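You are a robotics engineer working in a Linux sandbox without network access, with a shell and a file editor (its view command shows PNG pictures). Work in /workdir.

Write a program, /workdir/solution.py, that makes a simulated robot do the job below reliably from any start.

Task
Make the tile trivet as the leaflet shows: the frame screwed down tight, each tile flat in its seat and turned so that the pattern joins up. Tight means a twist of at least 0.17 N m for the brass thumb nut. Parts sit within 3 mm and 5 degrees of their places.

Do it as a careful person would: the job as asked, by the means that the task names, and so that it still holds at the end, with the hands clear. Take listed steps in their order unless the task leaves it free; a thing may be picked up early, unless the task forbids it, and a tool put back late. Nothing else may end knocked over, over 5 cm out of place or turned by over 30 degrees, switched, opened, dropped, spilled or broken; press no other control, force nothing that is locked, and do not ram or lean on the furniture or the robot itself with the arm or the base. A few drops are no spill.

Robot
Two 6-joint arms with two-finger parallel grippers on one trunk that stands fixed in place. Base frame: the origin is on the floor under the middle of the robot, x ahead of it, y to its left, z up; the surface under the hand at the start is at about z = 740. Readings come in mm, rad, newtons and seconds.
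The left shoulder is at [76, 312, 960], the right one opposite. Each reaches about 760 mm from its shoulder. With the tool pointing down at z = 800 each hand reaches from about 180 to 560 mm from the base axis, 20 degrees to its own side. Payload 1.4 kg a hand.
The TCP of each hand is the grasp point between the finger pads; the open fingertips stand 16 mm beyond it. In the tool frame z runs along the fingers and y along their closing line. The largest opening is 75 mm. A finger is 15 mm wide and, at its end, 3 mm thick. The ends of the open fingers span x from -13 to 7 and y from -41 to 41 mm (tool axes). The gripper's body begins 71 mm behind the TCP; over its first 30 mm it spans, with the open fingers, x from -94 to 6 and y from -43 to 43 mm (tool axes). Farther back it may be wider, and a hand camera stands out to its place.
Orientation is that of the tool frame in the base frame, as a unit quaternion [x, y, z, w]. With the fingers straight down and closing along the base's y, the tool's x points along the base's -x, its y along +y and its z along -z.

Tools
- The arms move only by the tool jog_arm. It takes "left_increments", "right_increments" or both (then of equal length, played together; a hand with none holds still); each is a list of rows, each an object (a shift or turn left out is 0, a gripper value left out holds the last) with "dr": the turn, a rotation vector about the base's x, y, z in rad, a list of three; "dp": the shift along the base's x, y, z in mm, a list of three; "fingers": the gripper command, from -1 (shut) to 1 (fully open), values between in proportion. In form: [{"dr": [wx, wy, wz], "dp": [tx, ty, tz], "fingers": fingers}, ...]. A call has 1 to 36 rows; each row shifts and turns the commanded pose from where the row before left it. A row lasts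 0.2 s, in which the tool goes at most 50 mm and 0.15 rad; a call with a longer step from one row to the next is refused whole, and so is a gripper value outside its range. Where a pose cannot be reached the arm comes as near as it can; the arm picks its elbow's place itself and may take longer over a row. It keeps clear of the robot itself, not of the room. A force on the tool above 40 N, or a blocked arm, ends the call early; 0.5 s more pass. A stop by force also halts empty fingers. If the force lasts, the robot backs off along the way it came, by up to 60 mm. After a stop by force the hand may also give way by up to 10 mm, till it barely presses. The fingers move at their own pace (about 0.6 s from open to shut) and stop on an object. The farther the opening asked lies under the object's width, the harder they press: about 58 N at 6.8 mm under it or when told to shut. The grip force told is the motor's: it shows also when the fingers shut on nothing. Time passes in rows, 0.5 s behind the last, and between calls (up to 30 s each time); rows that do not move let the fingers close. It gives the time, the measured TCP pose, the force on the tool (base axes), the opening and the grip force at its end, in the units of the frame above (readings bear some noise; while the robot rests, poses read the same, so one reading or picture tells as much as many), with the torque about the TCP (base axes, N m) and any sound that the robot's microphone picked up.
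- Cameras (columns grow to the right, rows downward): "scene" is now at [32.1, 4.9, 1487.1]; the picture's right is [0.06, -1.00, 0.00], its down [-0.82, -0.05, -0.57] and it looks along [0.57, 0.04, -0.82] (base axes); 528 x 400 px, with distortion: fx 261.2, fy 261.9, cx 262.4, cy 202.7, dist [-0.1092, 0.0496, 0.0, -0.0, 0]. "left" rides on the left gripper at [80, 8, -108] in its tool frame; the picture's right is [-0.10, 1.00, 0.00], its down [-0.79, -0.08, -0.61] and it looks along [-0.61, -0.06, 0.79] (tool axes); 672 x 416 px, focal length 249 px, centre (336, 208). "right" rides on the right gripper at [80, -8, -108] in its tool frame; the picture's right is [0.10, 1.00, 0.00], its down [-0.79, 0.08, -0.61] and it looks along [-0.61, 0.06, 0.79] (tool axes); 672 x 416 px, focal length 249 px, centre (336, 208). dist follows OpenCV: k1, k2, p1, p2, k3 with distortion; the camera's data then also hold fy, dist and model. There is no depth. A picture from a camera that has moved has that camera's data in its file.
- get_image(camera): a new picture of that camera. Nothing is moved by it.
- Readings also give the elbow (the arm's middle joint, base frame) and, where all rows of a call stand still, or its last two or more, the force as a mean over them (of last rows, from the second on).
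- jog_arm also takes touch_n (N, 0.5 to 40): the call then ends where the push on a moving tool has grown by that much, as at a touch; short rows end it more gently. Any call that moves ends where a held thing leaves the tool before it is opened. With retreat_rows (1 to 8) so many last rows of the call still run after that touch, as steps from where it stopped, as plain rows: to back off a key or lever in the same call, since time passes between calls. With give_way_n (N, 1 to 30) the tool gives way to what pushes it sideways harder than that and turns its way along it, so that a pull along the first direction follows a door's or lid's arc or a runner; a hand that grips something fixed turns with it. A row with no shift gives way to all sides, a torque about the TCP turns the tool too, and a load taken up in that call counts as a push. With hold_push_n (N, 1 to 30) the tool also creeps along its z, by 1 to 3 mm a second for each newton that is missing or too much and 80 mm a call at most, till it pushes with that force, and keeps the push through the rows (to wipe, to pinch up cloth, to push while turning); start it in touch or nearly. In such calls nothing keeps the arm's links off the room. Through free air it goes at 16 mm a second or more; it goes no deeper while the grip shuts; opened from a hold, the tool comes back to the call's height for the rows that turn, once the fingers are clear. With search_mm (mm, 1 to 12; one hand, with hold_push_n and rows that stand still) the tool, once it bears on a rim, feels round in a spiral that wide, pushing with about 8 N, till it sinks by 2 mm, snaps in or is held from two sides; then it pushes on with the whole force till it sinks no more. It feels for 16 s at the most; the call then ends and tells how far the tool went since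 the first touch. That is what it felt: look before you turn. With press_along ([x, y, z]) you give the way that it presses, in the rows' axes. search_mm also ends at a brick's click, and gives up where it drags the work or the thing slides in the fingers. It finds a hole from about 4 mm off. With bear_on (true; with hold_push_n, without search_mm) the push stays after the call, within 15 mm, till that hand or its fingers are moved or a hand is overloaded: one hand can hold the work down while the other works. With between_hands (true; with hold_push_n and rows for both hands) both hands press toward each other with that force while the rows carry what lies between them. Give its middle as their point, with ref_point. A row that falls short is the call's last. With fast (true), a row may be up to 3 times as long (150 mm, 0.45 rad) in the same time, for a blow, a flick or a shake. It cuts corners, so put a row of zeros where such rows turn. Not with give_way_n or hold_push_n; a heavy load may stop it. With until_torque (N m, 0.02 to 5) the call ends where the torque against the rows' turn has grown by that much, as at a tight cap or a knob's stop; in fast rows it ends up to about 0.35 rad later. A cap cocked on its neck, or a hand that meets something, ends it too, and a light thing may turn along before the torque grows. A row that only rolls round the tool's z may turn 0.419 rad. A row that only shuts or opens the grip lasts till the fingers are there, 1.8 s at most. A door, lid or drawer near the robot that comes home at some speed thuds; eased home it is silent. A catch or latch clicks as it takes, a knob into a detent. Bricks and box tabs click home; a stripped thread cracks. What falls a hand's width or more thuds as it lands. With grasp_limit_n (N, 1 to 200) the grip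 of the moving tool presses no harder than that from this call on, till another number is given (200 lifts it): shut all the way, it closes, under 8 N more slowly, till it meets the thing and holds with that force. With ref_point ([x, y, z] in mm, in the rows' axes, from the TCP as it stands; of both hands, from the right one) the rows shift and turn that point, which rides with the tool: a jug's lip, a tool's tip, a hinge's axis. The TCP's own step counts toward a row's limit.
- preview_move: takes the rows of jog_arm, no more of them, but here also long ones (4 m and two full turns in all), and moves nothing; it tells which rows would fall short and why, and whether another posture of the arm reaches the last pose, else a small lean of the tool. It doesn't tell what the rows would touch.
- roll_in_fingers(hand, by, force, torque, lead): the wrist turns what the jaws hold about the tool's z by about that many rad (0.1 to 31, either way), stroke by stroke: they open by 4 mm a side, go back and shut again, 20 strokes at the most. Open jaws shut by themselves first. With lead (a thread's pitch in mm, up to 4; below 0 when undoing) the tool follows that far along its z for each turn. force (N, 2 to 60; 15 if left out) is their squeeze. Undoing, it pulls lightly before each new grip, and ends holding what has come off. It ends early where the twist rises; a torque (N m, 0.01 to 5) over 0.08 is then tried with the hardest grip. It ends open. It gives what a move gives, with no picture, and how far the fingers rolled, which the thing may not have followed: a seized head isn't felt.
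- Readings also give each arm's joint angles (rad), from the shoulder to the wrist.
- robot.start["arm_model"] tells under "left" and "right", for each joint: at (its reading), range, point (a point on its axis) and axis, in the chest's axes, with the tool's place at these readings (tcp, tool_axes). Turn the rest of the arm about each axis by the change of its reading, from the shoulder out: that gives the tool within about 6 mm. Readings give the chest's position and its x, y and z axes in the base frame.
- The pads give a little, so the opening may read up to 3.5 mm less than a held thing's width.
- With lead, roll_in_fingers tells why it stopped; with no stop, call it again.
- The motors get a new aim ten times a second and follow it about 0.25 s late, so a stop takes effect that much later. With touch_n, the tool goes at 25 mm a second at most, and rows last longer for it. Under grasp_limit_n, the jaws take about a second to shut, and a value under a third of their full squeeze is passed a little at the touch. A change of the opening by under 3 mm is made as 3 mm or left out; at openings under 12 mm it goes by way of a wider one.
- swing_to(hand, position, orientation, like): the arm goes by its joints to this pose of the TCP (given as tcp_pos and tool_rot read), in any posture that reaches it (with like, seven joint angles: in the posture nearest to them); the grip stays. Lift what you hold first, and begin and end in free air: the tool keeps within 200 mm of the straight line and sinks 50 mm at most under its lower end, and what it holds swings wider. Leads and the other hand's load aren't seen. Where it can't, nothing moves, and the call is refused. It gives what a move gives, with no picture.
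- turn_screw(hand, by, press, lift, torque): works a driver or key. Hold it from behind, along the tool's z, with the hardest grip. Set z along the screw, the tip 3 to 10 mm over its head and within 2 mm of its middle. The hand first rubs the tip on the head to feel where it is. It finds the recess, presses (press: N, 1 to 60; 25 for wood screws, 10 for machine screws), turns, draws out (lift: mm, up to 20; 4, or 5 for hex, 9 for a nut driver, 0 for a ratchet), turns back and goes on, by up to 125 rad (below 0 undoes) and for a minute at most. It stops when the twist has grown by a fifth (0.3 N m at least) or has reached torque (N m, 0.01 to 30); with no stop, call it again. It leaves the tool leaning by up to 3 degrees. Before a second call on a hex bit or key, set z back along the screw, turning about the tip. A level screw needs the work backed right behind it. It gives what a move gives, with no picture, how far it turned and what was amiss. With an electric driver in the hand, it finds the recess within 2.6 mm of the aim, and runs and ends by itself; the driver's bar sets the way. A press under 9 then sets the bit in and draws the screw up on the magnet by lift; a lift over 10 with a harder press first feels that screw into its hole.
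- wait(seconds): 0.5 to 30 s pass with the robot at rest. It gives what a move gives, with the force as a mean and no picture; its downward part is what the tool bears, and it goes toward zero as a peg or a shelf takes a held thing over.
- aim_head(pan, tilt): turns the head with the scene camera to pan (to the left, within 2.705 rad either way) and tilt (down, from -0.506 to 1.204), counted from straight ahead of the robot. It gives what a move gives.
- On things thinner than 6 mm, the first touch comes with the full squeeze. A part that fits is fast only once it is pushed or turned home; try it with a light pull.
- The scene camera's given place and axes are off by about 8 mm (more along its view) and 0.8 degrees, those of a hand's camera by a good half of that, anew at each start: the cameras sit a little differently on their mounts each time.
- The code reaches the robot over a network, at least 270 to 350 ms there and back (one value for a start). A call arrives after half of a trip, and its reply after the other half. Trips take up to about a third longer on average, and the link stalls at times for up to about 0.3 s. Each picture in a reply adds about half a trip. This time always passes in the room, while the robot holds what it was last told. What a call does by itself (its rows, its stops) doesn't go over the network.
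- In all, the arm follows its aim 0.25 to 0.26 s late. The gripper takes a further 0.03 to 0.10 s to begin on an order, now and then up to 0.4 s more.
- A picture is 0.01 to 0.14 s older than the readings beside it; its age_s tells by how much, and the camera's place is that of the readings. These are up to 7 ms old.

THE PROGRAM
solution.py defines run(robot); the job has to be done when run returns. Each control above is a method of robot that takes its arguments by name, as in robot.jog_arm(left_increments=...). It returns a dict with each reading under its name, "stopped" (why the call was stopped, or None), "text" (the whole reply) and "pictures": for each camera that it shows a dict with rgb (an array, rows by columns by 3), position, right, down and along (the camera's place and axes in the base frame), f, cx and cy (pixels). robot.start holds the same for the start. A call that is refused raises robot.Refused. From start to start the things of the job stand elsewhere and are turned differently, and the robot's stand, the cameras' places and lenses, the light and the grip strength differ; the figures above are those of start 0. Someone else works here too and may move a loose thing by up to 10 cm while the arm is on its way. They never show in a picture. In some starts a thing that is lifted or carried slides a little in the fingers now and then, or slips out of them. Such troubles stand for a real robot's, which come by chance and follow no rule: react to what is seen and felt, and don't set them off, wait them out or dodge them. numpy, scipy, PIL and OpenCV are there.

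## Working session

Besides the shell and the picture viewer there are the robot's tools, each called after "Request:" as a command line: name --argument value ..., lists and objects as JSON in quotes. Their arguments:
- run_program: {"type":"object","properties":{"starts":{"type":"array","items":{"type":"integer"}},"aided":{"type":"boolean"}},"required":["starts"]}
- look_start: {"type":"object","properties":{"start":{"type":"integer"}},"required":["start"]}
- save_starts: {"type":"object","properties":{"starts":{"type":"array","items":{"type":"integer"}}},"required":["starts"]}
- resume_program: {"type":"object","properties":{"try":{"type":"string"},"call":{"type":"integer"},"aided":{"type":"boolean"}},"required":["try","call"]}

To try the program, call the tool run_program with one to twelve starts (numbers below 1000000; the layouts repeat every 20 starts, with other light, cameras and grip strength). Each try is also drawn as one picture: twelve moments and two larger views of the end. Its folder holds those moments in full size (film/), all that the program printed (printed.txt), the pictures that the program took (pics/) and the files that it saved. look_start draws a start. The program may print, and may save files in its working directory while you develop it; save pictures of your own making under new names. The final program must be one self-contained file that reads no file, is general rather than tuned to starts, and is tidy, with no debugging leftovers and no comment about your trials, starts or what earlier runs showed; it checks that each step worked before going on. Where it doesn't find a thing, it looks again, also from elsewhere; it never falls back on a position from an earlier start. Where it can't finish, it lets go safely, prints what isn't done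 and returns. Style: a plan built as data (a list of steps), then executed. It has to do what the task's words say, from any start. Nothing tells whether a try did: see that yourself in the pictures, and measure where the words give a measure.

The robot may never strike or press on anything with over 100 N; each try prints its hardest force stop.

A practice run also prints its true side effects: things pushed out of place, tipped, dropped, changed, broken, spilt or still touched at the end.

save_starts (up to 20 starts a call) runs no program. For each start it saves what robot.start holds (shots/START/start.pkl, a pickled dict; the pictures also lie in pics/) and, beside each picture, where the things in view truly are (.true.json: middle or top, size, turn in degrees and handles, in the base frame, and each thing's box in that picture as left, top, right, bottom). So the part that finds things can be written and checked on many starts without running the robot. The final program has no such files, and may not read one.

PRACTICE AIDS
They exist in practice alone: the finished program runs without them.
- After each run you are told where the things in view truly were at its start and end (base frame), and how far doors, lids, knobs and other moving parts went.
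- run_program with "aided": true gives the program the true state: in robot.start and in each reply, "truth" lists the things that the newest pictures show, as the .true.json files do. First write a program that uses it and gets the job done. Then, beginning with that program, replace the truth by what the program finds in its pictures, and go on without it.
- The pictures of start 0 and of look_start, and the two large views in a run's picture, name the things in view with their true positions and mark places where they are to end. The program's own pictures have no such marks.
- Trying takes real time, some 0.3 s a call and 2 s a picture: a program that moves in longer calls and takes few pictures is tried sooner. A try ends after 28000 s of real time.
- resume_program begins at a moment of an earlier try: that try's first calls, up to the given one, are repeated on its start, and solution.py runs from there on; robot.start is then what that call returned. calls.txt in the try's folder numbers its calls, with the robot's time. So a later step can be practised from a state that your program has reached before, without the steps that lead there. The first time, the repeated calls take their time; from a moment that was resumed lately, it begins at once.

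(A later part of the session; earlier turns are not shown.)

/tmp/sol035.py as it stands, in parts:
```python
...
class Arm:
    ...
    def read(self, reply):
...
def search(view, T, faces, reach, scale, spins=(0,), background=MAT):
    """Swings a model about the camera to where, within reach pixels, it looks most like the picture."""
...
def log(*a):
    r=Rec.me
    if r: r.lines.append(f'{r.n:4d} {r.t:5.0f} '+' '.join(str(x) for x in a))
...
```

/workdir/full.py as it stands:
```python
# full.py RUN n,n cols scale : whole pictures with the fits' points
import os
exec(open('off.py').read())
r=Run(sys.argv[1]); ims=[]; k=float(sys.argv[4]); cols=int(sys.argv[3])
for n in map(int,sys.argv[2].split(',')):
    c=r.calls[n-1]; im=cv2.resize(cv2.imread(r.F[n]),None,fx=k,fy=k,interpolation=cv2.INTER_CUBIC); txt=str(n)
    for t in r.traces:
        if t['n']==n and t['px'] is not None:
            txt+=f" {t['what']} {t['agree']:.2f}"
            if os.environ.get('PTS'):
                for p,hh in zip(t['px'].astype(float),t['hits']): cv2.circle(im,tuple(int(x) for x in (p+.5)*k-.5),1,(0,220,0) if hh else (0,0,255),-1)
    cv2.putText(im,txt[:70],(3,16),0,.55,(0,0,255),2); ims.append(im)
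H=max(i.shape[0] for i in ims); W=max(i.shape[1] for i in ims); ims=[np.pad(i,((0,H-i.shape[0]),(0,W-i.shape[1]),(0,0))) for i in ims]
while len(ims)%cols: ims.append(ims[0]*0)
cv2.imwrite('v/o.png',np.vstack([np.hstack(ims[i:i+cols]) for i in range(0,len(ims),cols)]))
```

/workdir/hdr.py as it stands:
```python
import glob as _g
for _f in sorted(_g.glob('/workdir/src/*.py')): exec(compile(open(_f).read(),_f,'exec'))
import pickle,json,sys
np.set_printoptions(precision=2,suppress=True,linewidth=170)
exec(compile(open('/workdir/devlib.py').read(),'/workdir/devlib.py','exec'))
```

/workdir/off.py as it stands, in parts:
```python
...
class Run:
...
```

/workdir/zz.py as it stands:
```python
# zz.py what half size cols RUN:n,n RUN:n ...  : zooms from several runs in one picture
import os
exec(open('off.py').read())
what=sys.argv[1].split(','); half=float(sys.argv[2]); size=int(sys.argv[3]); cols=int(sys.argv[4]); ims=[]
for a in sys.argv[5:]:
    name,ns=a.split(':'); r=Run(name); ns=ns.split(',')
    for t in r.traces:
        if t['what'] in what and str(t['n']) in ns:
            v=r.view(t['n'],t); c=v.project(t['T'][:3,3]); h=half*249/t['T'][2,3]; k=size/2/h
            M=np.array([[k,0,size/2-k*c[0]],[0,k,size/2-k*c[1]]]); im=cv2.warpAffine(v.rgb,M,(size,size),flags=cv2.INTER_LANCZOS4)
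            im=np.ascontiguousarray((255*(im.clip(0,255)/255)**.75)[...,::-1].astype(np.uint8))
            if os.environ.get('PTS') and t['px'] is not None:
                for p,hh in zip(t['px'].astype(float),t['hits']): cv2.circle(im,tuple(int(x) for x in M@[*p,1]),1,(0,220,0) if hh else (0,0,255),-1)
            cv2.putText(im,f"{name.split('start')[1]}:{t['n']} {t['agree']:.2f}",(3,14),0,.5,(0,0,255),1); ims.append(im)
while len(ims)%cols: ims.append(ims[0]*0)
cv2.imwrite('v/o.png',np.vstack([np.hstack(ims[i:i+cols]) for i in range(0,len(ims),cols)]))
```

```bash
cd /workdir; sed -n 1,225p src/i_eyes.py
```

```text
# ---------------------------------------------------------------- keeping track of the bench

PARTS_LOW, PARTS_HIGH = np.array([190.0, -700.0]), np.array([790.0, 680.0])  # where loose parts are looked for
MAT_FACES = box(MAT_X, MAT_Y, (TABLE_Z - BOARD_Z, MAT_Z - BOARD_Z), MAT)
LEAST_SCORE = {MIDDLE_TILE: 0.2, EDGE_TILE: 0.2, CORNER_TILE: 0.3, LIGHT_RAIL: 0.3, DARK_RAIL: 0.3, NUT: 0.2}
SURE_SCORE = 0.5
LOOKOUTS = [(x, y, BOARD_Z) for y in (-450, -200, 50, 300) for x in (380, 600)]
VIEWPOINTS = ((0, 20, 80, 125), (0, 12, 0, 85), (50, 22, 4, 85), (45, 42, -6, 80), (0, 42, -30, 70),
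              (-45, 42, -6, 80), (-50, 22, 4, 85))  # for calibrating: swing, lean, distance, height
SIDE_RESTS = (58 * DEG, 82 * DEG)  # a nut that has fallen over lies on both its rims, or on its head's side
SWAYS = {NUT: np.array([0.1, 0.1, 0.01]), LIGHT_RAIL: np.array([1, 0.4, 1]), DARK_RAIL: np.array([1, 0.4, 1])}  # against a tile's


def apart(a, b):
    return norm(a[:2, 3] - b[:2, 3])


def fallen(T):
    return T[2, 2] < 0.8


def overlap(a, b):
    """Whether two parts are too close to lie side by side, seen from above."""
    def spine(part):
        reach = (part.kind.size[0] - part.kind.size[1]) / 2
        return apply(part.T, np.outer(np.linspace(-reach, reach, 19), [1, 0, 0]))[:, :2]

    nearest = np.linalg.norm(spine(a)[:, None] - spine(b), axis=2).min()
    return nearest < 0.42 * (a.kind.size[1] + b.kind.size[1])


def clash(new, known):
    """Whether something that looks like a part is rather a known part, seen again or mistaken."""
    if new.kind is NUT and known.kind in TILES:
        return np.abs(apply(inv(known.T), new.T[:3, 3])[:2]).max() < known.kind.size[0] / 2 + 4
    if not overlap(new, known):
        return False
    if not (new.astray or known.astray):
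        return True
    if new.kind in RAILS and known.kind in RAILS:
        return abs(wrap(yaw_of(new.T) - yaw_of(known.T), np.pi)) < 8 * DEG
    if new.kind is NUT:
        return known.kind not in RAILS
    return known.kind in TILES and apart(new.T, known.T) < 12 and abs(wrap(yaw_of(new.T) - yaw_of(known.T), np.pi / 2)) < 16 * DEG


def best_fit(fits, enough=0.75):
    """The first of the fits that is good enough; a later one has to be clearly better to count."""
    best = None
    for found in fits:
        if best is None or found.agree > best.agree + 0.04:
            best = found
        if best.agree >= enough:
            break
    return best


class Bench:
    """What is known of the base and the parts, and the looking that keeps it up to date."""

    def __init__(self, robot):
        self.robot = robot
        self.hands = [Hand(robot, name) for name in SIDE]
        self.board, self.scene_camera = None, None
        self.parts, self.surveyed = [], False
        self.mistaken = []  # parts that a close look did not confirm

    def loose(self, kind=None):
        return [part for part in self.parts if not part.seat and kind in (None, part.kind)]

    def fitted(self, without=None):
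        return [part for part in self.parts if part.seat and part is not without]

    def obstacles(self, *without):
        return Obstacles(fixture_boxes(self.board) + [part_box(part) for part in self.parts if part not in without])

    def give_room(self, hand):
        for other in self.hands:
            if other is not hand:
                other.park()

    # ------------------------------------------------------------ from above

    def scene_view(self):
        self.give_room(None)
        return make_view(self.robot.get_image(camera="scene")["pictures"]["scene"])

    def find_board(self):
        """Finds the base from above; its known height then corrects the place of the scene camera."""
        for pan, tilt in (None, None), (0, 0.95), (0.3, 1.05), (-0.3, 1.05):
            if pan is not None:
                self.robot.aim_head(pan=pan, tilt=tilt)
            view = self.scene_view()
            score, T = spot(view, view.camera, BOARD, BOARD_Z, PARTS_LOW, PARTS_HIGH, 1)[0]
            if score > 0.4:
                break
        else:
            raise Trouble("the base is not to be seen")
        expected = inv(view.camera) @ T
        found = fit(view, expected, BOARD.faces + MAT_FACES, prior_in(expected, (9, 9, 9), (0.8, 0.8, 3)), COARSE, background=WOOD)
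        log("board", score, T[:3, 3], found.agree, (view.camera @ found.T)[:3, 3])  # DEV
        seen = view.camera @ found.T
        self.board = pose((*seen[:2, 3], BOARD_Z)) @ turn(z=yaw_of(seen))
        self.scene_camera = self.board @ inv(found.T)
        self.hands[0].parking = self.board[1, 3] + WALL_Y - 110

    def follow_board(self, view):
        """Takes note if the base has slid over the table with its mat."""
        expected = inv(view.camera) @ self.board
        faces = self.assembly() + MAT_FACES
        found = fit(view, expected, faces, prior_in(expected, (15, 15, 0.1), (0.02, 0.02, 3)), COARSE, background=WOOD)
        change = view.camera @ found.T @ inv(self.board)
        log("  board moved", show(gap(view.camera @ found.T, self.board)), round(found.agree, 2))  # DEV
        if found.agree > 0.5 and apart(change @ self.board, self.board) > 3:
            self.board = change @ self.board
            for part in self.fitted():
                part.T = change @ part.T

    def before_leaflet(self, T):
        """Whether a place is short of the leaflet, whose drawings may pass for parts."""
        return (inv(self.board) @ T)[0, 3] < MAT_X[1] + 5

    def add_parts(self, view, before, trusted):
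        """Adds the likeliest of the missing parts in a picture; before is what was believed of them."""
        eye = view.camera[:3, 3]
        for kind, least in LEAST_SCORE.items():
            missing = kind.count - sum(part.kind is kind for part in self.parts)
            if not missing:
                continue
            top, ranked = MAT_Z + kind.size[2] + 7 * (kind in RAILS) - 2, []
            for score, T in spot(view, view.camera, kind, top, PARTS_LOW, PARTS_HIGH, 30):
                flat = self.lying_flat(kind, T)
                flat[:2, 3] += (T[:2, 3] - eye[:2]) * (T[2, 3] - flat[2, 3]) / (eye[2] - top)
                part = Part(kind, flat)
                former = min((old for old in before if old.kind is kind), key=lambda old: apart(old.T, flat), default=None)
                if former and apart(former.T, flat) < (150 if former.astray else 25):
                    part.failures, part.astray = former.failures, former.astray
                score *= 0.5 ** sum(old.kind is kind and apart(old.T, flat) < 15 for old in self.mistaken)
                if score > least and self.before_leaflet(flat):
                    ranked.append((score * (0.8 if any(overlap(part, other) for other in self.parts) else 1), part))
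            for score, part in sorted(ranked, key=lambda pair: -pair[0])[:kind.count + 8]:
                if missing and not any(clash(part, other) for other in self.parts) and trusted(score, part):
                    self.parts.append(part)
                    missing -= 1
                    log("  found", kind.name, round(score, 2), part.T[:3, 3], round(yaw_of(part.T) / DEG), "astray" * part.astray)  # DEV

    def search_at(self, point, before):
        """Looks round a point with the nearer hand's camera, and adds the missing parts that it shows clearly."""
        hand = self.nearer_hand(point)
        view = self.overlook(hand, point, 0, 10, 70, 90)
        log("SEARCH", point)  # DEV

        def confirmed(score, part):
            found = self.see_any_way(hand, view, part, part.T)
            part.T = view.camera @ found.T
            return self.credit(hand, view, part, found) > 0.64 and not self.namesakes_at(part)

        self.add_parts(view, before, confirmed)

    def survey(self):
        """Looks over the table for the parts that are not fitted yet.

        Once a part has been lost, a faint likeness in a new place only counts if the hands find nothing better.
        """
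        if self.surveyed:
            return
        view, before = self.scene_view(), self.loose()
        view.camera = self.scene_camera
        self.follow_board(view)
        self.parts = self.fitted()
        lost = [part for part in before if part.astray or any(old.T is part.T for old in self.mistaken)]
        known = [part for part in before if part not in lost]
        self.add_parts(view, before, lambda score, part: not lost or score > SURE_SCORE
                       or any(old.kind is part.kind and apart(old.T, part.T) < 25 for old in known))
        for point in [(*part.T[:2, 3], BOARD_Z) for part in lost] + [self.board[:3, 3]] + LOOKOUTS:
            if len(self.parts) < len(SEATS):
                self.search_at(point, before)
        self.add_parts(view, before, lambda score, part: True)
        self.surveyed = True

    # ------------------------------------------------------------ from close by

    def nearer_hand(self, point):
        return min(self.hands, key=lambda hand: span(hand.name, point))

    def overlook(self, hand, point, swing, lean, away, height):
        """A wide view of a point from before it, swung round and leaning by so many degrees."""
        toward = bearing(hand.name, point)
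        for back in sorted(range(away - 200, away + 340, 20), key=lambda back: abs(back - away - 5)):
            tip = apply(pose(point) @ turn(z=toward), (-back, 0, height))
            goal = hand_pose(tip, toward + swing * DEG, lean * DEG)
            if hand.margin(goal) > 0.12:
                break
        else:
            raise Trouble(f"the {hand.name} hand finds no place to look from")
        self.give_room(hand)
        hand.travel(goal, FULL_OPENING)
        return hand.look()

    def calibrate(self, hand):
        """Shows a hand's camera the base from several sides and learns the arm's errors from that."""
        hand.find_mount()
        mount = hand.mount
        for swing, lean, away, height in VIEWPOINTS:
            view = self.overlook(hand, self.board[:3, 3], swing, lean, away, height)
            guess = search(view, inv(hand.tool @ mount) @ self.board, BOARD.faces, 64, 4, np.array([-4, 0, 4]) * DEG)
            found = fit(view, guess, BOARD.faces, loose_prior(20, 4), ((4, 5), (2, 6), (2, 4)) + FINE)
            log("cal", hand.name, swing, lean, round(found.agree, 2), found.count, show(gap(hand.tool @ mount @ found.T, self.board)))  # DEV
            if found.agree > 0.7:
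                hand.sightings.append((hand.q, found))
                mount = hand.calibrate(self.board)
        log("calibration", hand.calibration * np.r_[np.full(8, 1000), 1, 1, 1], show(gap(mount, hand.mount)))  # DEV
        if len(hand.sightings) < 4:
            raise Trouble(f"the {hand.name} camera does not show the base clearly")
        hand.mount = mount

    def assembly(self, without=None):
        """The faces of the base with the rails and tiles on it."""
        parts = [part for part in self.fitted(without) if part.kind is not NUT]
        return BOARD.faces + [face for part in parts for face in placed(inv(self.board) @ part.T, part.kind.faces)]

    def board_for(self, hand):
        return self.board if hand.board is None else hand.board
```

```bash
cd /workdir; sed -n 332,400p src/i_eyes.py; L=runs/035_start103/log.txt; sed -n '834,856p' $L | cut -c1-170; PTS= python3 full.py 035_start103 244,250,256,1094,1096,1102 3 0.95
```

```text
        starts += [(flat, True), (flat, False)]
        return best_fit((found for start, level in starts for found in self.fits_from(hand, view, part, start, level)), 0.88)

    def see_any_way(self, hand, view, part, T):
        """Like see_lying, but a part that has gone astray may lie aslant, and a nut may have fallen over."""
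        kind, found = part.kind, self.see_lying(hand, view, part, T)
        if kind is NUT:
            rating, enough = functools.partial(nut_likeness, view, others=self.surroundings(hand, view, part)), 1.2
            ways = [(0, 0), (np.pi, 0), *itertools.product(SIDE_RESTS, np.arange(16) * np.pi / 8)]
            starts = [self.lying_flat(kind, toppled(T, *way)) for way in ways]
        else:
            rating, enough = (lambda found: found.agree), 0.85 * part.astray
            slants = np.array([(0, 0, 0), (1, 0, 0), (-1, 0, 0), (0, 1, 0), (0, -1, 0)]) * SWAYS.get(kind, 1) * 16 * DEG
            starts = [self.resting(kind, self.lying_flat(kind, T) @ turn(*slant)) for slant in slants]
        if rating(found) >= enough:
            return found
        other = max((other for start in starts for other in self.fits_from(hand, view, part, start, shifts=(True,))), key=rating)
        log("  odd", round(rating(found), 2), round(rating(other), 2), round(tilt_of(view.camera @ other.T) / DEG))  # DEV
        return other if rating(other) > rating(found) + 0.08 else found

    def credit(self, hand, view, part, found):
        """How surely a fit shows a loose part: it may be a fitted one, and a nut's outline fits many things."""
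        seen = Part(part.kind, view.camera @ found.T, astray=part.astray)
        if any(clash(seen, other) for other in self.fitted(part)):
            return 0.0
        if part.kind is NUT:
            likeness = nut_likeness(view, found, self.surroundings(hand, view, part))
            return float(np.clip((found.agree + likeness) / 2 - 0.25, found.agree - 0.22, found.agree))
        return found.agree

    def namesakes_at(self, part):
        return [other for other in self.loose(part.kind) if other is not part and clash(part, other)]

    def inspect(self, hand, part):
        """Looks at a loose part from close by, and round about if it is not there; another of its kind does as well."""
        view, kind, believed, middle = hand.look(), part.kind, part.T, part.T[:3, 3]
        credit = functools.partial(self.credit, hand, view, part)
        found = self.see_any_way(hand, view, part, part.T)
        if credit(found) < 0.62:
            log("  part again", round(found.agree, 2), round(credit(found), 2))  # DEV
            spots = spot(view, view.camera, kind, middle[2] + kind.size[2] / 2, middle[:2] - 170, middle[:2] + 170, 5)
            others = [self.see_any_way(hand, view, part, T) for score, T in spots if score > 0.15 and self.before_leaflet(T)]
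            found = max([found] + [other for other in others if credit(other) > max(0.62, credit(found) + 0.04)], key=credit)
        trace(hand, view, "part", found)  # DEV
        if credit(found) < 0.53:
            self.mistaken.append(Part(kind, part.T))
            raise Lost(f"the {kind.name} is not where it was")
        part.T = nearest_twin(kind, view.camera @ found.T, believed)
        for other in self.namesakes_at(part):
            log("  namesake", other.T[:3, 3], believed[:3, 3], part.T[:3, 3])  # DEV
            other.T, self.surveyed = believed, False
            if clash(part, other):
                self.parts.remove(other)

    def follow_part(self, hand, part):
        """Looks at a part that the fingers are closing in on; a poor view of it changes nothing."""
        view = hand.look()
        degrees = (3, 0.5, 0.1) if on_side(part.T) else SWAYS.get(part.kind, np.ones(3)) * (0.7, 0.7, 3)
        found = self.see_part(hand, view, part, part.T, (4, 4, 4), degrees, depth=2.5)
        if found.agree < 0.6:
            found = best_fit([found, self.see_lying(hand, view, part, part.T)])
        trace(hand, view, "part", found)  # DEV
        T = nearest_twin(part.kind, view.camera @ found.T, part.T)
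        change = gap(T, part.T)
        if found.agree < 0.3 or found.agree > 0.55 and (norm(change[:3]) > 12 or norm(change[3:]) > 30 * DEG):
            raise Trouble(f"the {part.kind.name} has been moved")
        if found.agree > 0.55:
            part.T = T
1094  2218   found thumb nut 0.71 [732.  115.6 756. ] 0 
1094  2218   pressing 8.4 [('left', 46, [-0.18, 1.27, 0.9, 0.14, -0.07, -1.48])]
1096  2235   odd 0.61 0.91 57
1096  2235   pressing 7.9 [('left', 46, [-0.17, 1.31, 0.83, 0.17, -0.07, -1.48])]
1096  2235 DRAG thumb nut [742.9 118.5 753.1 | -22.2 -54.0 -40.8] [-15.5  58.    0. ] 
1100  2246   tip off [0.1 -0.6 -0.9 | 0.0 -0.2 -0.1]
1101  2250   slid [-25.4 60.1 -14.3 | 0.5 2.6 -0.3] [-15.5  58. ] [0.9, -0.3, -1.1]
1104  2254   odd 0.65 0.7 82
1104  2254   part again 0.39 0.27
1104  2254   odd 0.64 0.71 82
1104  2254   odd 0.33 0.73 57
1104  2254   odd 0.31 0.56 83
1104  2254   odd 0.67 0.71 58
1104  2254   odd 0.15 0.43 57
1104  2254   weak part 0.39 69
1104  2254 TROUBLE put on the near right nut : the thumb nut is not where it was 
1112  2281   board moved [0.4 0.7 0.0 | -0.0 -0.0 -0.0] 0.92
1112  2281   found middle tile 0.61 [468.7  93.7 754. ] 30 
1112  2281   found edge tile 0.49 [536.6 321.1 754. ] -180 
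1112  2281   found edge tile 0.49 [568.5 109.6 754. ] -60 
1112  2281   found edge tile 0.49 [672.2 193.4 754. ] -180 
1112  2281   found edge tile 0.45 [458.8 195.4 754. ] 165 
1112  2281   found corner tile 0.64 [434.8 359.  754. ] -165 Traceback (most recent call last):
  File "/workdir/full.py", line 6, in <module>
    c=r.calls[n-1]; im=cv2.resize(cv2.imread(r.F[n]),None,fx=k,fy=k,interpolation=cv2.INTER_CUBIC); txt=str(n)
                                             ~~~^^^
KeyError: 1102
```

View /workdir/v/o.png

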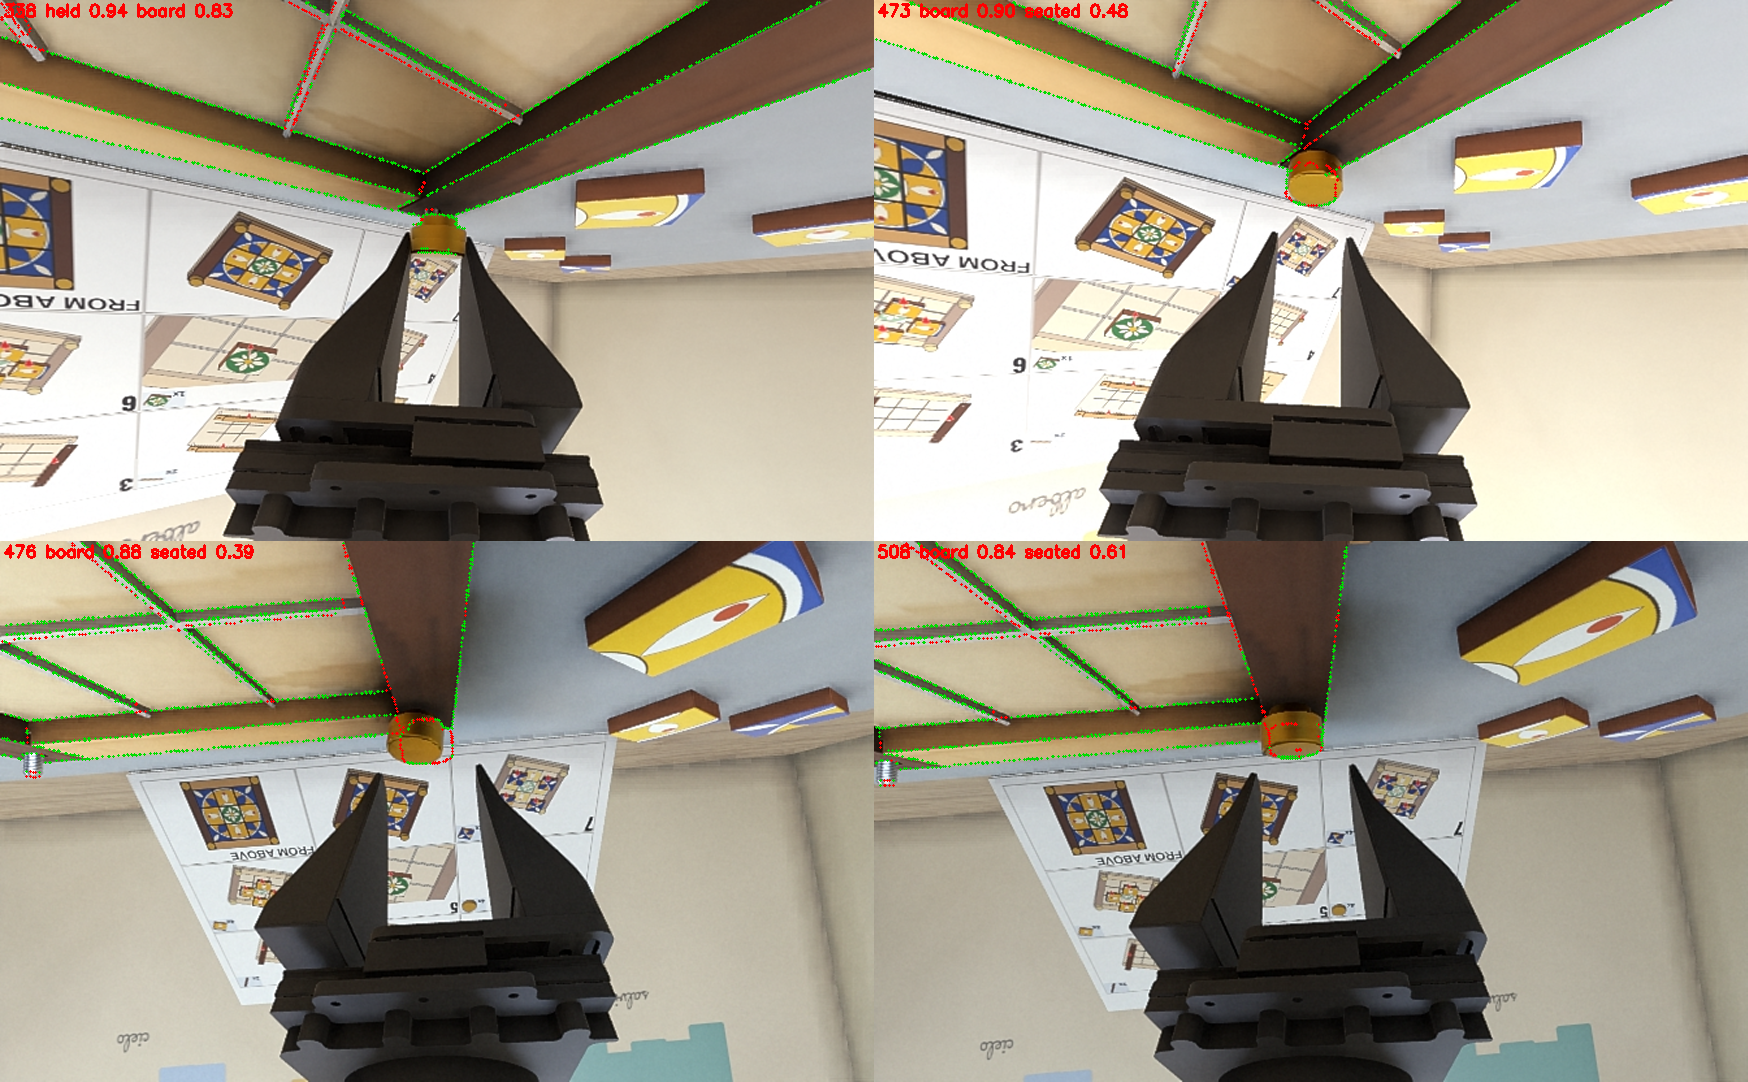

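```bash
cd /workdir; PTS= python3 full.py 035_start103 244,250,256,1094,1096,1104 3 0.95; cp v/o.png v/p.png; PTS=1 python3 zz.py held 22 330 6 035_start103:230,232,234,236,241,244; sed -n 10,30p src/g_route.py
```

```text
    seat: object = None
    failures: int = 0
    astray: bool = False


@dataclass
class Gate:
    """A narrow place on the way into a seat: its offset in the base's axes, and the error that it allows."""
    x: float
    y: float
    height: float
    room: float
    depth: float = 2.1  # so far under it a part has passed
    tries: tuple = (0, 0, 0)  # how much farther from the camera to aim, try by try

    def over(self, place):
        return shift(self.x, self.y, self.height) @ place


@dataclass(eq=False)
class Seat:
```

View /workdir/v/p.png

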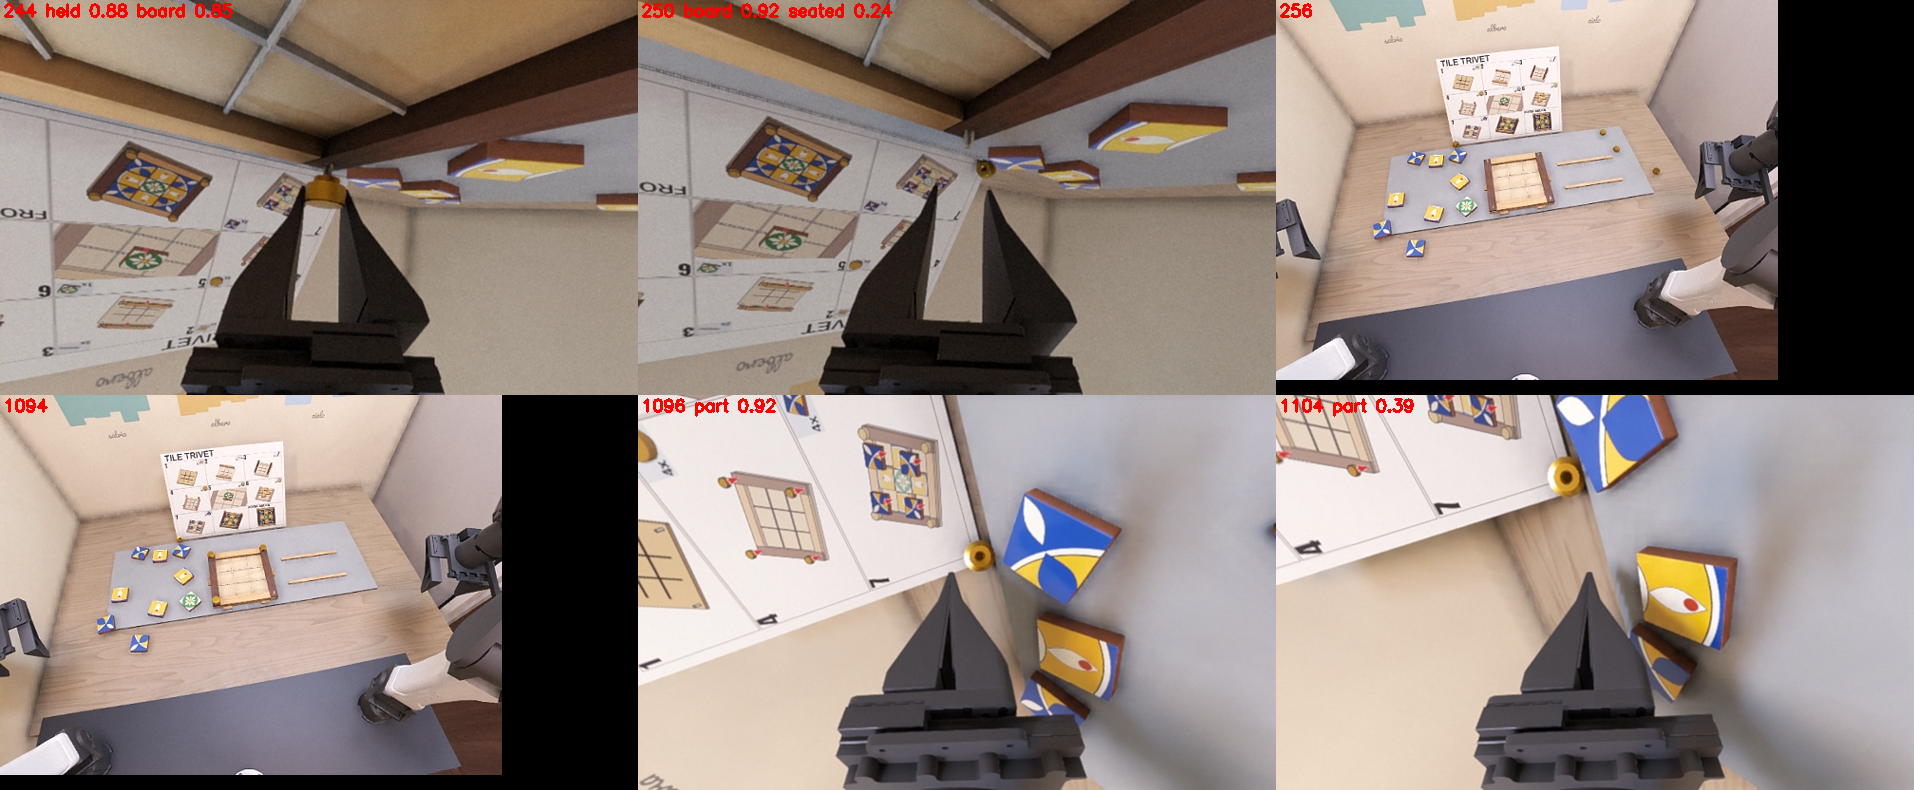

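View /workdir/v/o.png

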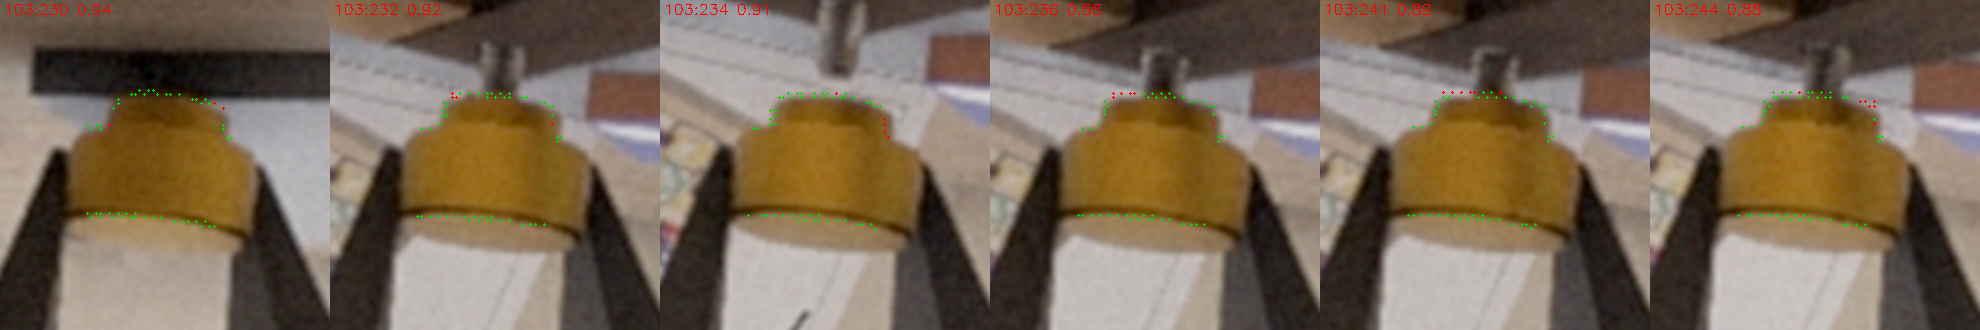

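```bash
cd /workdir; cat > rel.py <<'EOF'
import glob,re,numpy as np
rows=[]
for d in sorted(glob.glob('runs/03[345]_*')):
    L=open(d+'/log.txt').read().splitlines()
    for i,l in enumerate(L):
        if 'INSERT' in l and 'nut' in l:
            w=next(x for x in L[i::-1] if ' with ' in x).split(); hand=w[3]+' '+w[4]
            j=next(k for k in range(i,len(L)) if 'TROUBLE' in L[k] or 'CHECKPOINT' in L[k])
            ats=[x for x in L[i:j] if ' at [' in x]; se=[x for x in L[i:j] if ' seated [' in x]
            if not ats or not se: continue
            v=[float(t) for t in re.search(r'at \[(.*?)\]',ats[-1]).group(1).replace('|','').split()]
            s=[float(t) for t in re.search(r'seated \[(.*?)\|',se[-1]).group(1).split()]; ag=float(se[-1].split()[-1])
            ho=re.search(r'hold off \[(.*?)\|',next(x for x in L[i::-1] if 'hold off' in x)).group(1)
            rows.append((v[2],d[5:].replace('start',''),l.split()[0],' '.join(l.split()[3:5]),hand,v[:5],'seat z',s[2],ag,'FELL' if 'TROUBLE' in L[j] else '',len(ats),'off',ho))
rows.sort()
for r in rows:
    if r[0]>6.2 or r[0]<4.6 or r[9] or r[8]<.6: print(*r)
print(len(rows),np.percentile([r[0] for r in rows],[5,25,50,75,95]))
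EOF
python3 rel.py
```

```text
-0.2 033_72 829 far right right lean44 [-1.5, -0.5, -0.2, -0.2, 2.0] seat z 2.5 0.29  2 off -1.9 -0.4 0.9 
1.0 034_95 979 near right right lean48 [-3.7, -1.0, 1.0, -0.3, 2.4] seat z 8.9 0.34 FELL 8 off -0.2 0.2 -2.2 
4.2 033_68 629 near left right lean24 [1.3, -0.6, 4.2, 0.1, -0.7] seat z 5.1 0.93  8 off 1.7 -0.1 -1.1 
4.2 033_68 810 near right right lean12 [0.4, -0.7, 4.2, 0.1, 0.5] seat z 5.4 1.0  5 off 2.4 -0.1 3.4 
4.4 033_61 519 far right right lean33 [0.8, -0.6, 4.4, 0.4, 0.1] seat z 4.0 0.91  17 off 2.1 -0.2 -3.0 
4.4 033_62 1017 near right right lean44 [2.3, -0.2, 4.4, -0.2, -0.3] seat z 5.1 0.96  5 off -4.1 0.3 7.4 
4.4 034_91 907 near right right lean33 [2.2, -0.5, 4.4, 0.3, 0.4] seat z 5.1 1.0  8 off -1.7 -0.1 -1.0 
4.4 035_100 864 near left right lean24 [0.5, -0.3, 4.4, 0.1, 0.2] seat z 5.2 1.0  6 off 0.6 -0.1 0.6 
4.5 034_83 544 far right right lean33 [0.7, -0.3, 4.5, 0.1, 0.7] seat z 4.5 0.9  12 off -2.7 -0.3 1.9 
5.5 035_107 336 far left right lean48 [-9.0, 1.7, 5.5, 0.1, 1.4] seat z -0.2 0.48  67 off 0.7 -0.3 -0.3 
6.0 035_117 982 near right right lean12 [-1.3, -0.2, 6.0, -0.3, 0.7] seat z 6.6 0.1 FELL 4 off 2.4 0.2 4.8 
6.3 033_61 255 far left right lean48 [0.1, 0.0, 6.3, 0.1, -0.1] seat z 5.7 1.0  8 off -1.0 -0.3 -0.1 
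6.3 034_89 957 near right right lean33 [-0.6, -0.4, 6.3, -0.3, -0.2] seat z 6.5 0.96  5 off 0.6 -0.2 -0.7 
6.4 033_72 246 far left left lean48 [-1.9, -0.5, 6.4, 0.2, 0.2] seat z 5.4 0.97  23 off 0.1 0.6 -0.4 
6.4 034_94 935 near right right lean48 [-1.7, -1.6, 6.4, -0.0, 0.7] seat z 5.8 0.98  28 off -1.9 -0.0 3.7 
6.4 034_96 504 far right right lean40 [-1.7, -0.4, 6.4, 0.0, -0.4] seat z 5.4 0.99  24 off 0.9 -0.1 -1.2 
6.4 035_115 265 far left left lean44 [0.7, -0.8, 6.4, 0.0, -0.2] seat z 5.2 0.96  9 off 0.0 -0.2 -0.1 
6.5 033_66 456 far right right lean33 [-0.5, 0.2, 6.5, -0.3, 0.3] seat z 5.4 0.98  8 off 2.3 -0.1 -2.9 
6.5 033_77 443 far right right lean40 [-2.3, -0.3, 6.5, -0.6, -0.9] seat z 5.5 1.0  9 off 1.7 -0.2 -3.6 
6.5 033_77 876 near right right lean12 [-1.3, -0.2, 6.5, 0.6, -0.3] seat z 6.0 1.0  6 off 0.0 -0.3 0.4 
6.6 034_85 933 near right right lean44 [-2.7, -0.9, 6.6, -0.8, 0.7] seat z 5.8 0.96  39 off -1.1 0.2 0.4 
6.7 033_67 789 near left right lean12 [0.4, -0.4, 6.7, 0.3, -0.4] seat z 5.7 0.99  10 off 0.7 -0.0 0.5 
6.7 034_89 751 near left right lean24 [-0.2, -0.1, 6.7, 0.1, -0.1] seat z 4.8 0.08 FELL 5 off 2.5 0.1 -1.7 
6.7 034_91 814 near right right lean48 [3.3, 0.3, 6.7, -0.2, -0.2] seat z 9.7 0.38 FELL 9 off -1.9 -0.2 -2.1 
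6.7 035_104 802 near left right lean12 [-0.2, -0.6, 6.7, 0.4, -0.5] seat z 5.0 0.98  7 off 0.2 -0.2 2.0 
6.8 035_108 844 near right right lean12 [-0.4, -0.1, 6.8, 0.7, 0.4] seat z 4.9 0.93  7 off 0.4 0.0 3.6 
7.0 033_72 1141 near right left lean12 [-1.3, -0.1, 7.0, 0.2, 1.1] seat z 6.7 0.99  7 off 0.6 0.3 1.2 
7.4 035_103 230 far left right lean48 [0.4, -0.4, 7.4, -0.0, -0.4] seat z 6.0 0.24 FELL 7 off -1.3 1.2 2.8 
8.3 034_83 762 near left right lean12 [-2.4, -0.2, 8.3, -0.4, 0.4] seat z 6.2 0.97  9 off 1.2 -0.8 -1.6 
145 [4.42 5.2  5.5  5.9  6.68]
```

```bash
cd /workdir; cat > rel2.py <<'EOF'
exec(open('off.py').read())
for name,a in (('035_start103',230),('035_start117',982),('034_start89',751),('035_start104',802),('035_start108',844)):
    r=Run(name); L=[l for l in open(r.d+'/log.txt') if l.split()[0].isdigit() and int(l.split()[0])>a]
    k=next(i for i,l in enumerate(L) if ' seated [' in l); n=int(L[k].split()[0]); print(name); print(''.join(l[:120] for l in L[:k] if ' at [' in l or 'shove' in l or 'wiggle' in l)[-700:],end='')
    for i in range(n-7,n+1):
        c=r.calls[i-1]
        if c[0]!='get_image': print(' ',i,c[0],len(c[1].get('right_increments',[])),np.array(c[2]['right_tcp_pos']),np.array(c[2]['right_contact_force']),c[2]['right_opening'],c[2]['text'][:0], [s for s in c[2]['text'].splitlines() if 'sound' in s or 'thud' in s])
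EOF
python3 rel2.py; python3 full.py 035_start117 $(grep " at \[" runs/035_start117/log.txt | awk '$1>982 && $1<993{printf "%s,",$1}')993 3 0.95
```

```text
035_start103
 232   410   at [-5.5 -0.2 9.1 | -0.1 1.2 0.2] hold [2.7 0.8 17.0] 0.96
 234   412   at [0.5 -0.3 13.7 | -0.1 -0.5 0.4] hold [2.6 0.6 17.0] 0.96
 236   414   at [-1.3 -0.3 7.1 | -0.1 0.1 0.2] hold [2.7 0.9 17.0] 0.96
 237   414   at [-1.4 -0.3 7.1 | -0.1 0.1 0.2] hold [2.7 0.9 17.0] 0.96
 239   417   at [-1.3 -0.3 7.1 | -0.1 0.1 0.2] hold [2.7 0.9 17.0] 0.96
 241   420   at [-1.3 -0.3 7.1 | -0.1 0.0 0.2] hold [2.7 0.9 17.0] 0.96
 244   426   at [0.4 -0.4 7.4 | -0.0 -0.4 0.2] hold [2.6 1.0 17.0] 0.96
  243 jog_arm 1 [622.1   6.6 790. ] [0.6 0.6 0. ] 22.4  []
  245 jog_arm 19 [625.5   8.1 788.6] [-0.9  0.6 -0.7] 22.4  []
  246 jog_arm 1 [625.3   8.5 788.7] [-0.3  1.   0.2] 22.4  []
  247 jog_arm 1 [625.4   8.4 788.7] [ 0.  -0.3  0. ] 22.4  []
  248 jog_arm 4 [625.2   8.6 788.7] [-0.1  0.6 -0.2] 29.4  []
  249 jog_arm 8 [624.2   7.9 810.3] [ 2.5  2.4 -0.6] 29.4  []
035_start117
 984  2009   at [-2.2 0.5 11.8 | -0.1 0.7 -0.3] hold [3.8 0.3 19.4] 1.22
 986  2011   at [0.6 0.1 12.0 | -0.3 0.0 0.6] hold [3.8 0.4 19.4] 1.22
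 988  2013   at [-1.3 -0.2 6.1 | -0.3 0.8 0.7] hold [3.5 0.0 19.3] 1.22
 989  2013   at [-1.3 -0.2 6.0 | -0.3 0.7 0.7] hold [3.5 0.0 19.3] 1.22
  987 jog_arm 4 [438.2 -14.5 803.1] [-0.7 -0.9  2. ] 22.6  []
  990 jog_arm 1 [438.2 -14.4 803.2] [-2.2 -1.8 -0.1] 22.6  []
  991 jog_arm 4 [438.1 -14.2 803.3] [-0.6 -1.2 -0.3] 29.6  []
  992 jog_arm 8 [437.8 -14.3 828.8] [-2.4 -1.1  0. ] 29.6  []
034_start89
 753  1560   at [-2.4 -0.5 12.4 | -0.2 0.2 0.2] hold [4.9 0.1 13.1] 1.47
 755  1562   at [-0.4 -0.3 12.9 | -0.0 -0.3 -0.4] hold [4.9 0.0 13.2] 1.47
 757  1563   at [2.1 -0.3 13.4 | 0.1 -0.9 -0.7] hold [4.9 -0.0 13.2] 1.47
 759  1566   at [-0.2 -0.1 6.7 | 0.1 -0.1 -0.7] hold [4.8 0.1 13.1] 1.47
 760  1566   at [-0.2 -0.1 6.7 | 0.1 -0.1 -0.7] hold [4.9 0.0 13.1] 1.47
  758 jog_arm 4 [441.6  23.2 803.4] [-2.4 -1.1  1.1] 22.4  []
  761 jog_arm 1 [441.4  23.6 803.7] [1.1 0.8 0.2] 22.4  []
  762 jog_arm 4 [441.   23.6 803.8] [ 1.1  0.6 -1.2] 29.6  []
  763 jog_arm 8 [438.4  20.5 825.2] [-0.3  1.1  0.6] 29.6  []
035_start104
 804  1534   at [-5.8 -3.1 8.7 | -0.3 0.4 0.4] hold [1.4 0.1 16.5] 1.06
 806  1537   at [2.7 0.3 14.1 | 0.6 -1.6 -2.1] hold [1.5 -0.2 16.5] 1.06
 808  1539   at [1.0 -1.0 10.8 | 0.3 -1.1 3.3] hold [1.5 -0.1 16.6] 1.06
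 810  1542   at [0.8 0.4 10.7 | 0.6 -0.8 5.3] hold [1.5 -0.1 16.5] 1.06
 812  1544   at [-0.2 -0.3 6.9 | 0.4 -0.4 5.2] hold [1.5 0.0 16.6] 1.06
 813  1544   at [-0.2 -0.3 6.8 | 0.4 -0.5 5.2] hold [1.5 0.1 16.5] 1.06
 815  1547   at [-0.2 -0.6 6.7 | 0.4 -0.5 5.2] hold [1.6 -0.0 16.6] 1.06
  814 jog_arm 4 [442.2  19.1 802.3] [-0.6 -0.3 -0.7] 22.5  []
  816 jog_arm 1 [442.4  19.1 802.5] [ 2.5  1.  -0.4] 22.5  []
  817 jog_arm 4 [442.3  19.  802.5] [2.1 1.4 0.6] 29.5  []
  818 jog_arm 8 [440.1  18.2 827.3] [2.8 1.5 0.8] 29.5  []
035_start108
 846  1714   at [1.0 0.6 16.2 | 0.8 -0.2 -0.0] hold [1.5 -0.1 18.1] 1.45
 848  1716   at [1.5 -0.3 9.3 | 0.7 -0.1 1.0] hold [1.5 -0.1 18.1] 1.45
 850  1718   at [0.0 0.0 11.3 | 0.8 0.1 0.6] hold [1.5 -0.0 18.1] 1.45
 852  1720   at [0.7 0.1 11.7 | 0.8 0.0 0.6] hold [1.5 -0.0 18.1] 1.45
 854  1722   at [-0.4 -0.1 6.8 | 0.7 0.4 0.6] hold [1.6 0.1 18.1] 1.45
 855  1722   at [-0.4 -0.0 6.8 | 0.8 0.4 0.6] hold [1.6 0.1 18.1] 1.45
 857  1725   at [-0.4 -0.1 6.8 | 0.7 0.4 0.6] hold [1.6 0.1 18.1] 1.45
  856 jog_arm 4 [441.1 -57.2 804.9] [-0.8 -1.2  0.2] 22.7  []
  858 jog_arm 1 [441.2 -56.9 805.2] [ 1.6  0.5 -0.4] 22.7  []
  859 jog_arm 4 [440.9 -56.5 805.2] [0.7 0.  0.1] 29.7  []
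  860 jog_arm 8 [438.5 -57.7 831.2] [-0.9 -0.9 -0.1] 29.7  []
```

```bash
cd /workdir; cp v/o.png v/p.png; PTS= python3 zz.py held 24 310 6 035_start117:982,984,986,988,989 034_start89:755,757,759,760 035_start108:852,854,857; python3 - <<'EOF'
import cv2,numpy as np
a=cv2.imread('/workdir/v/o.png'); p=cv2.imread('/workdir/v/p.png'); p=p[p.shape[0]//2:,:1860]; p=np.pad(p,((0,0),(0,a.shape[1]-p.shape[1]),(0,0))); cv2.imwrite('/workdir/v/o.png',np.vstack([a,p]))
EOF
```

```text
(no output)
```

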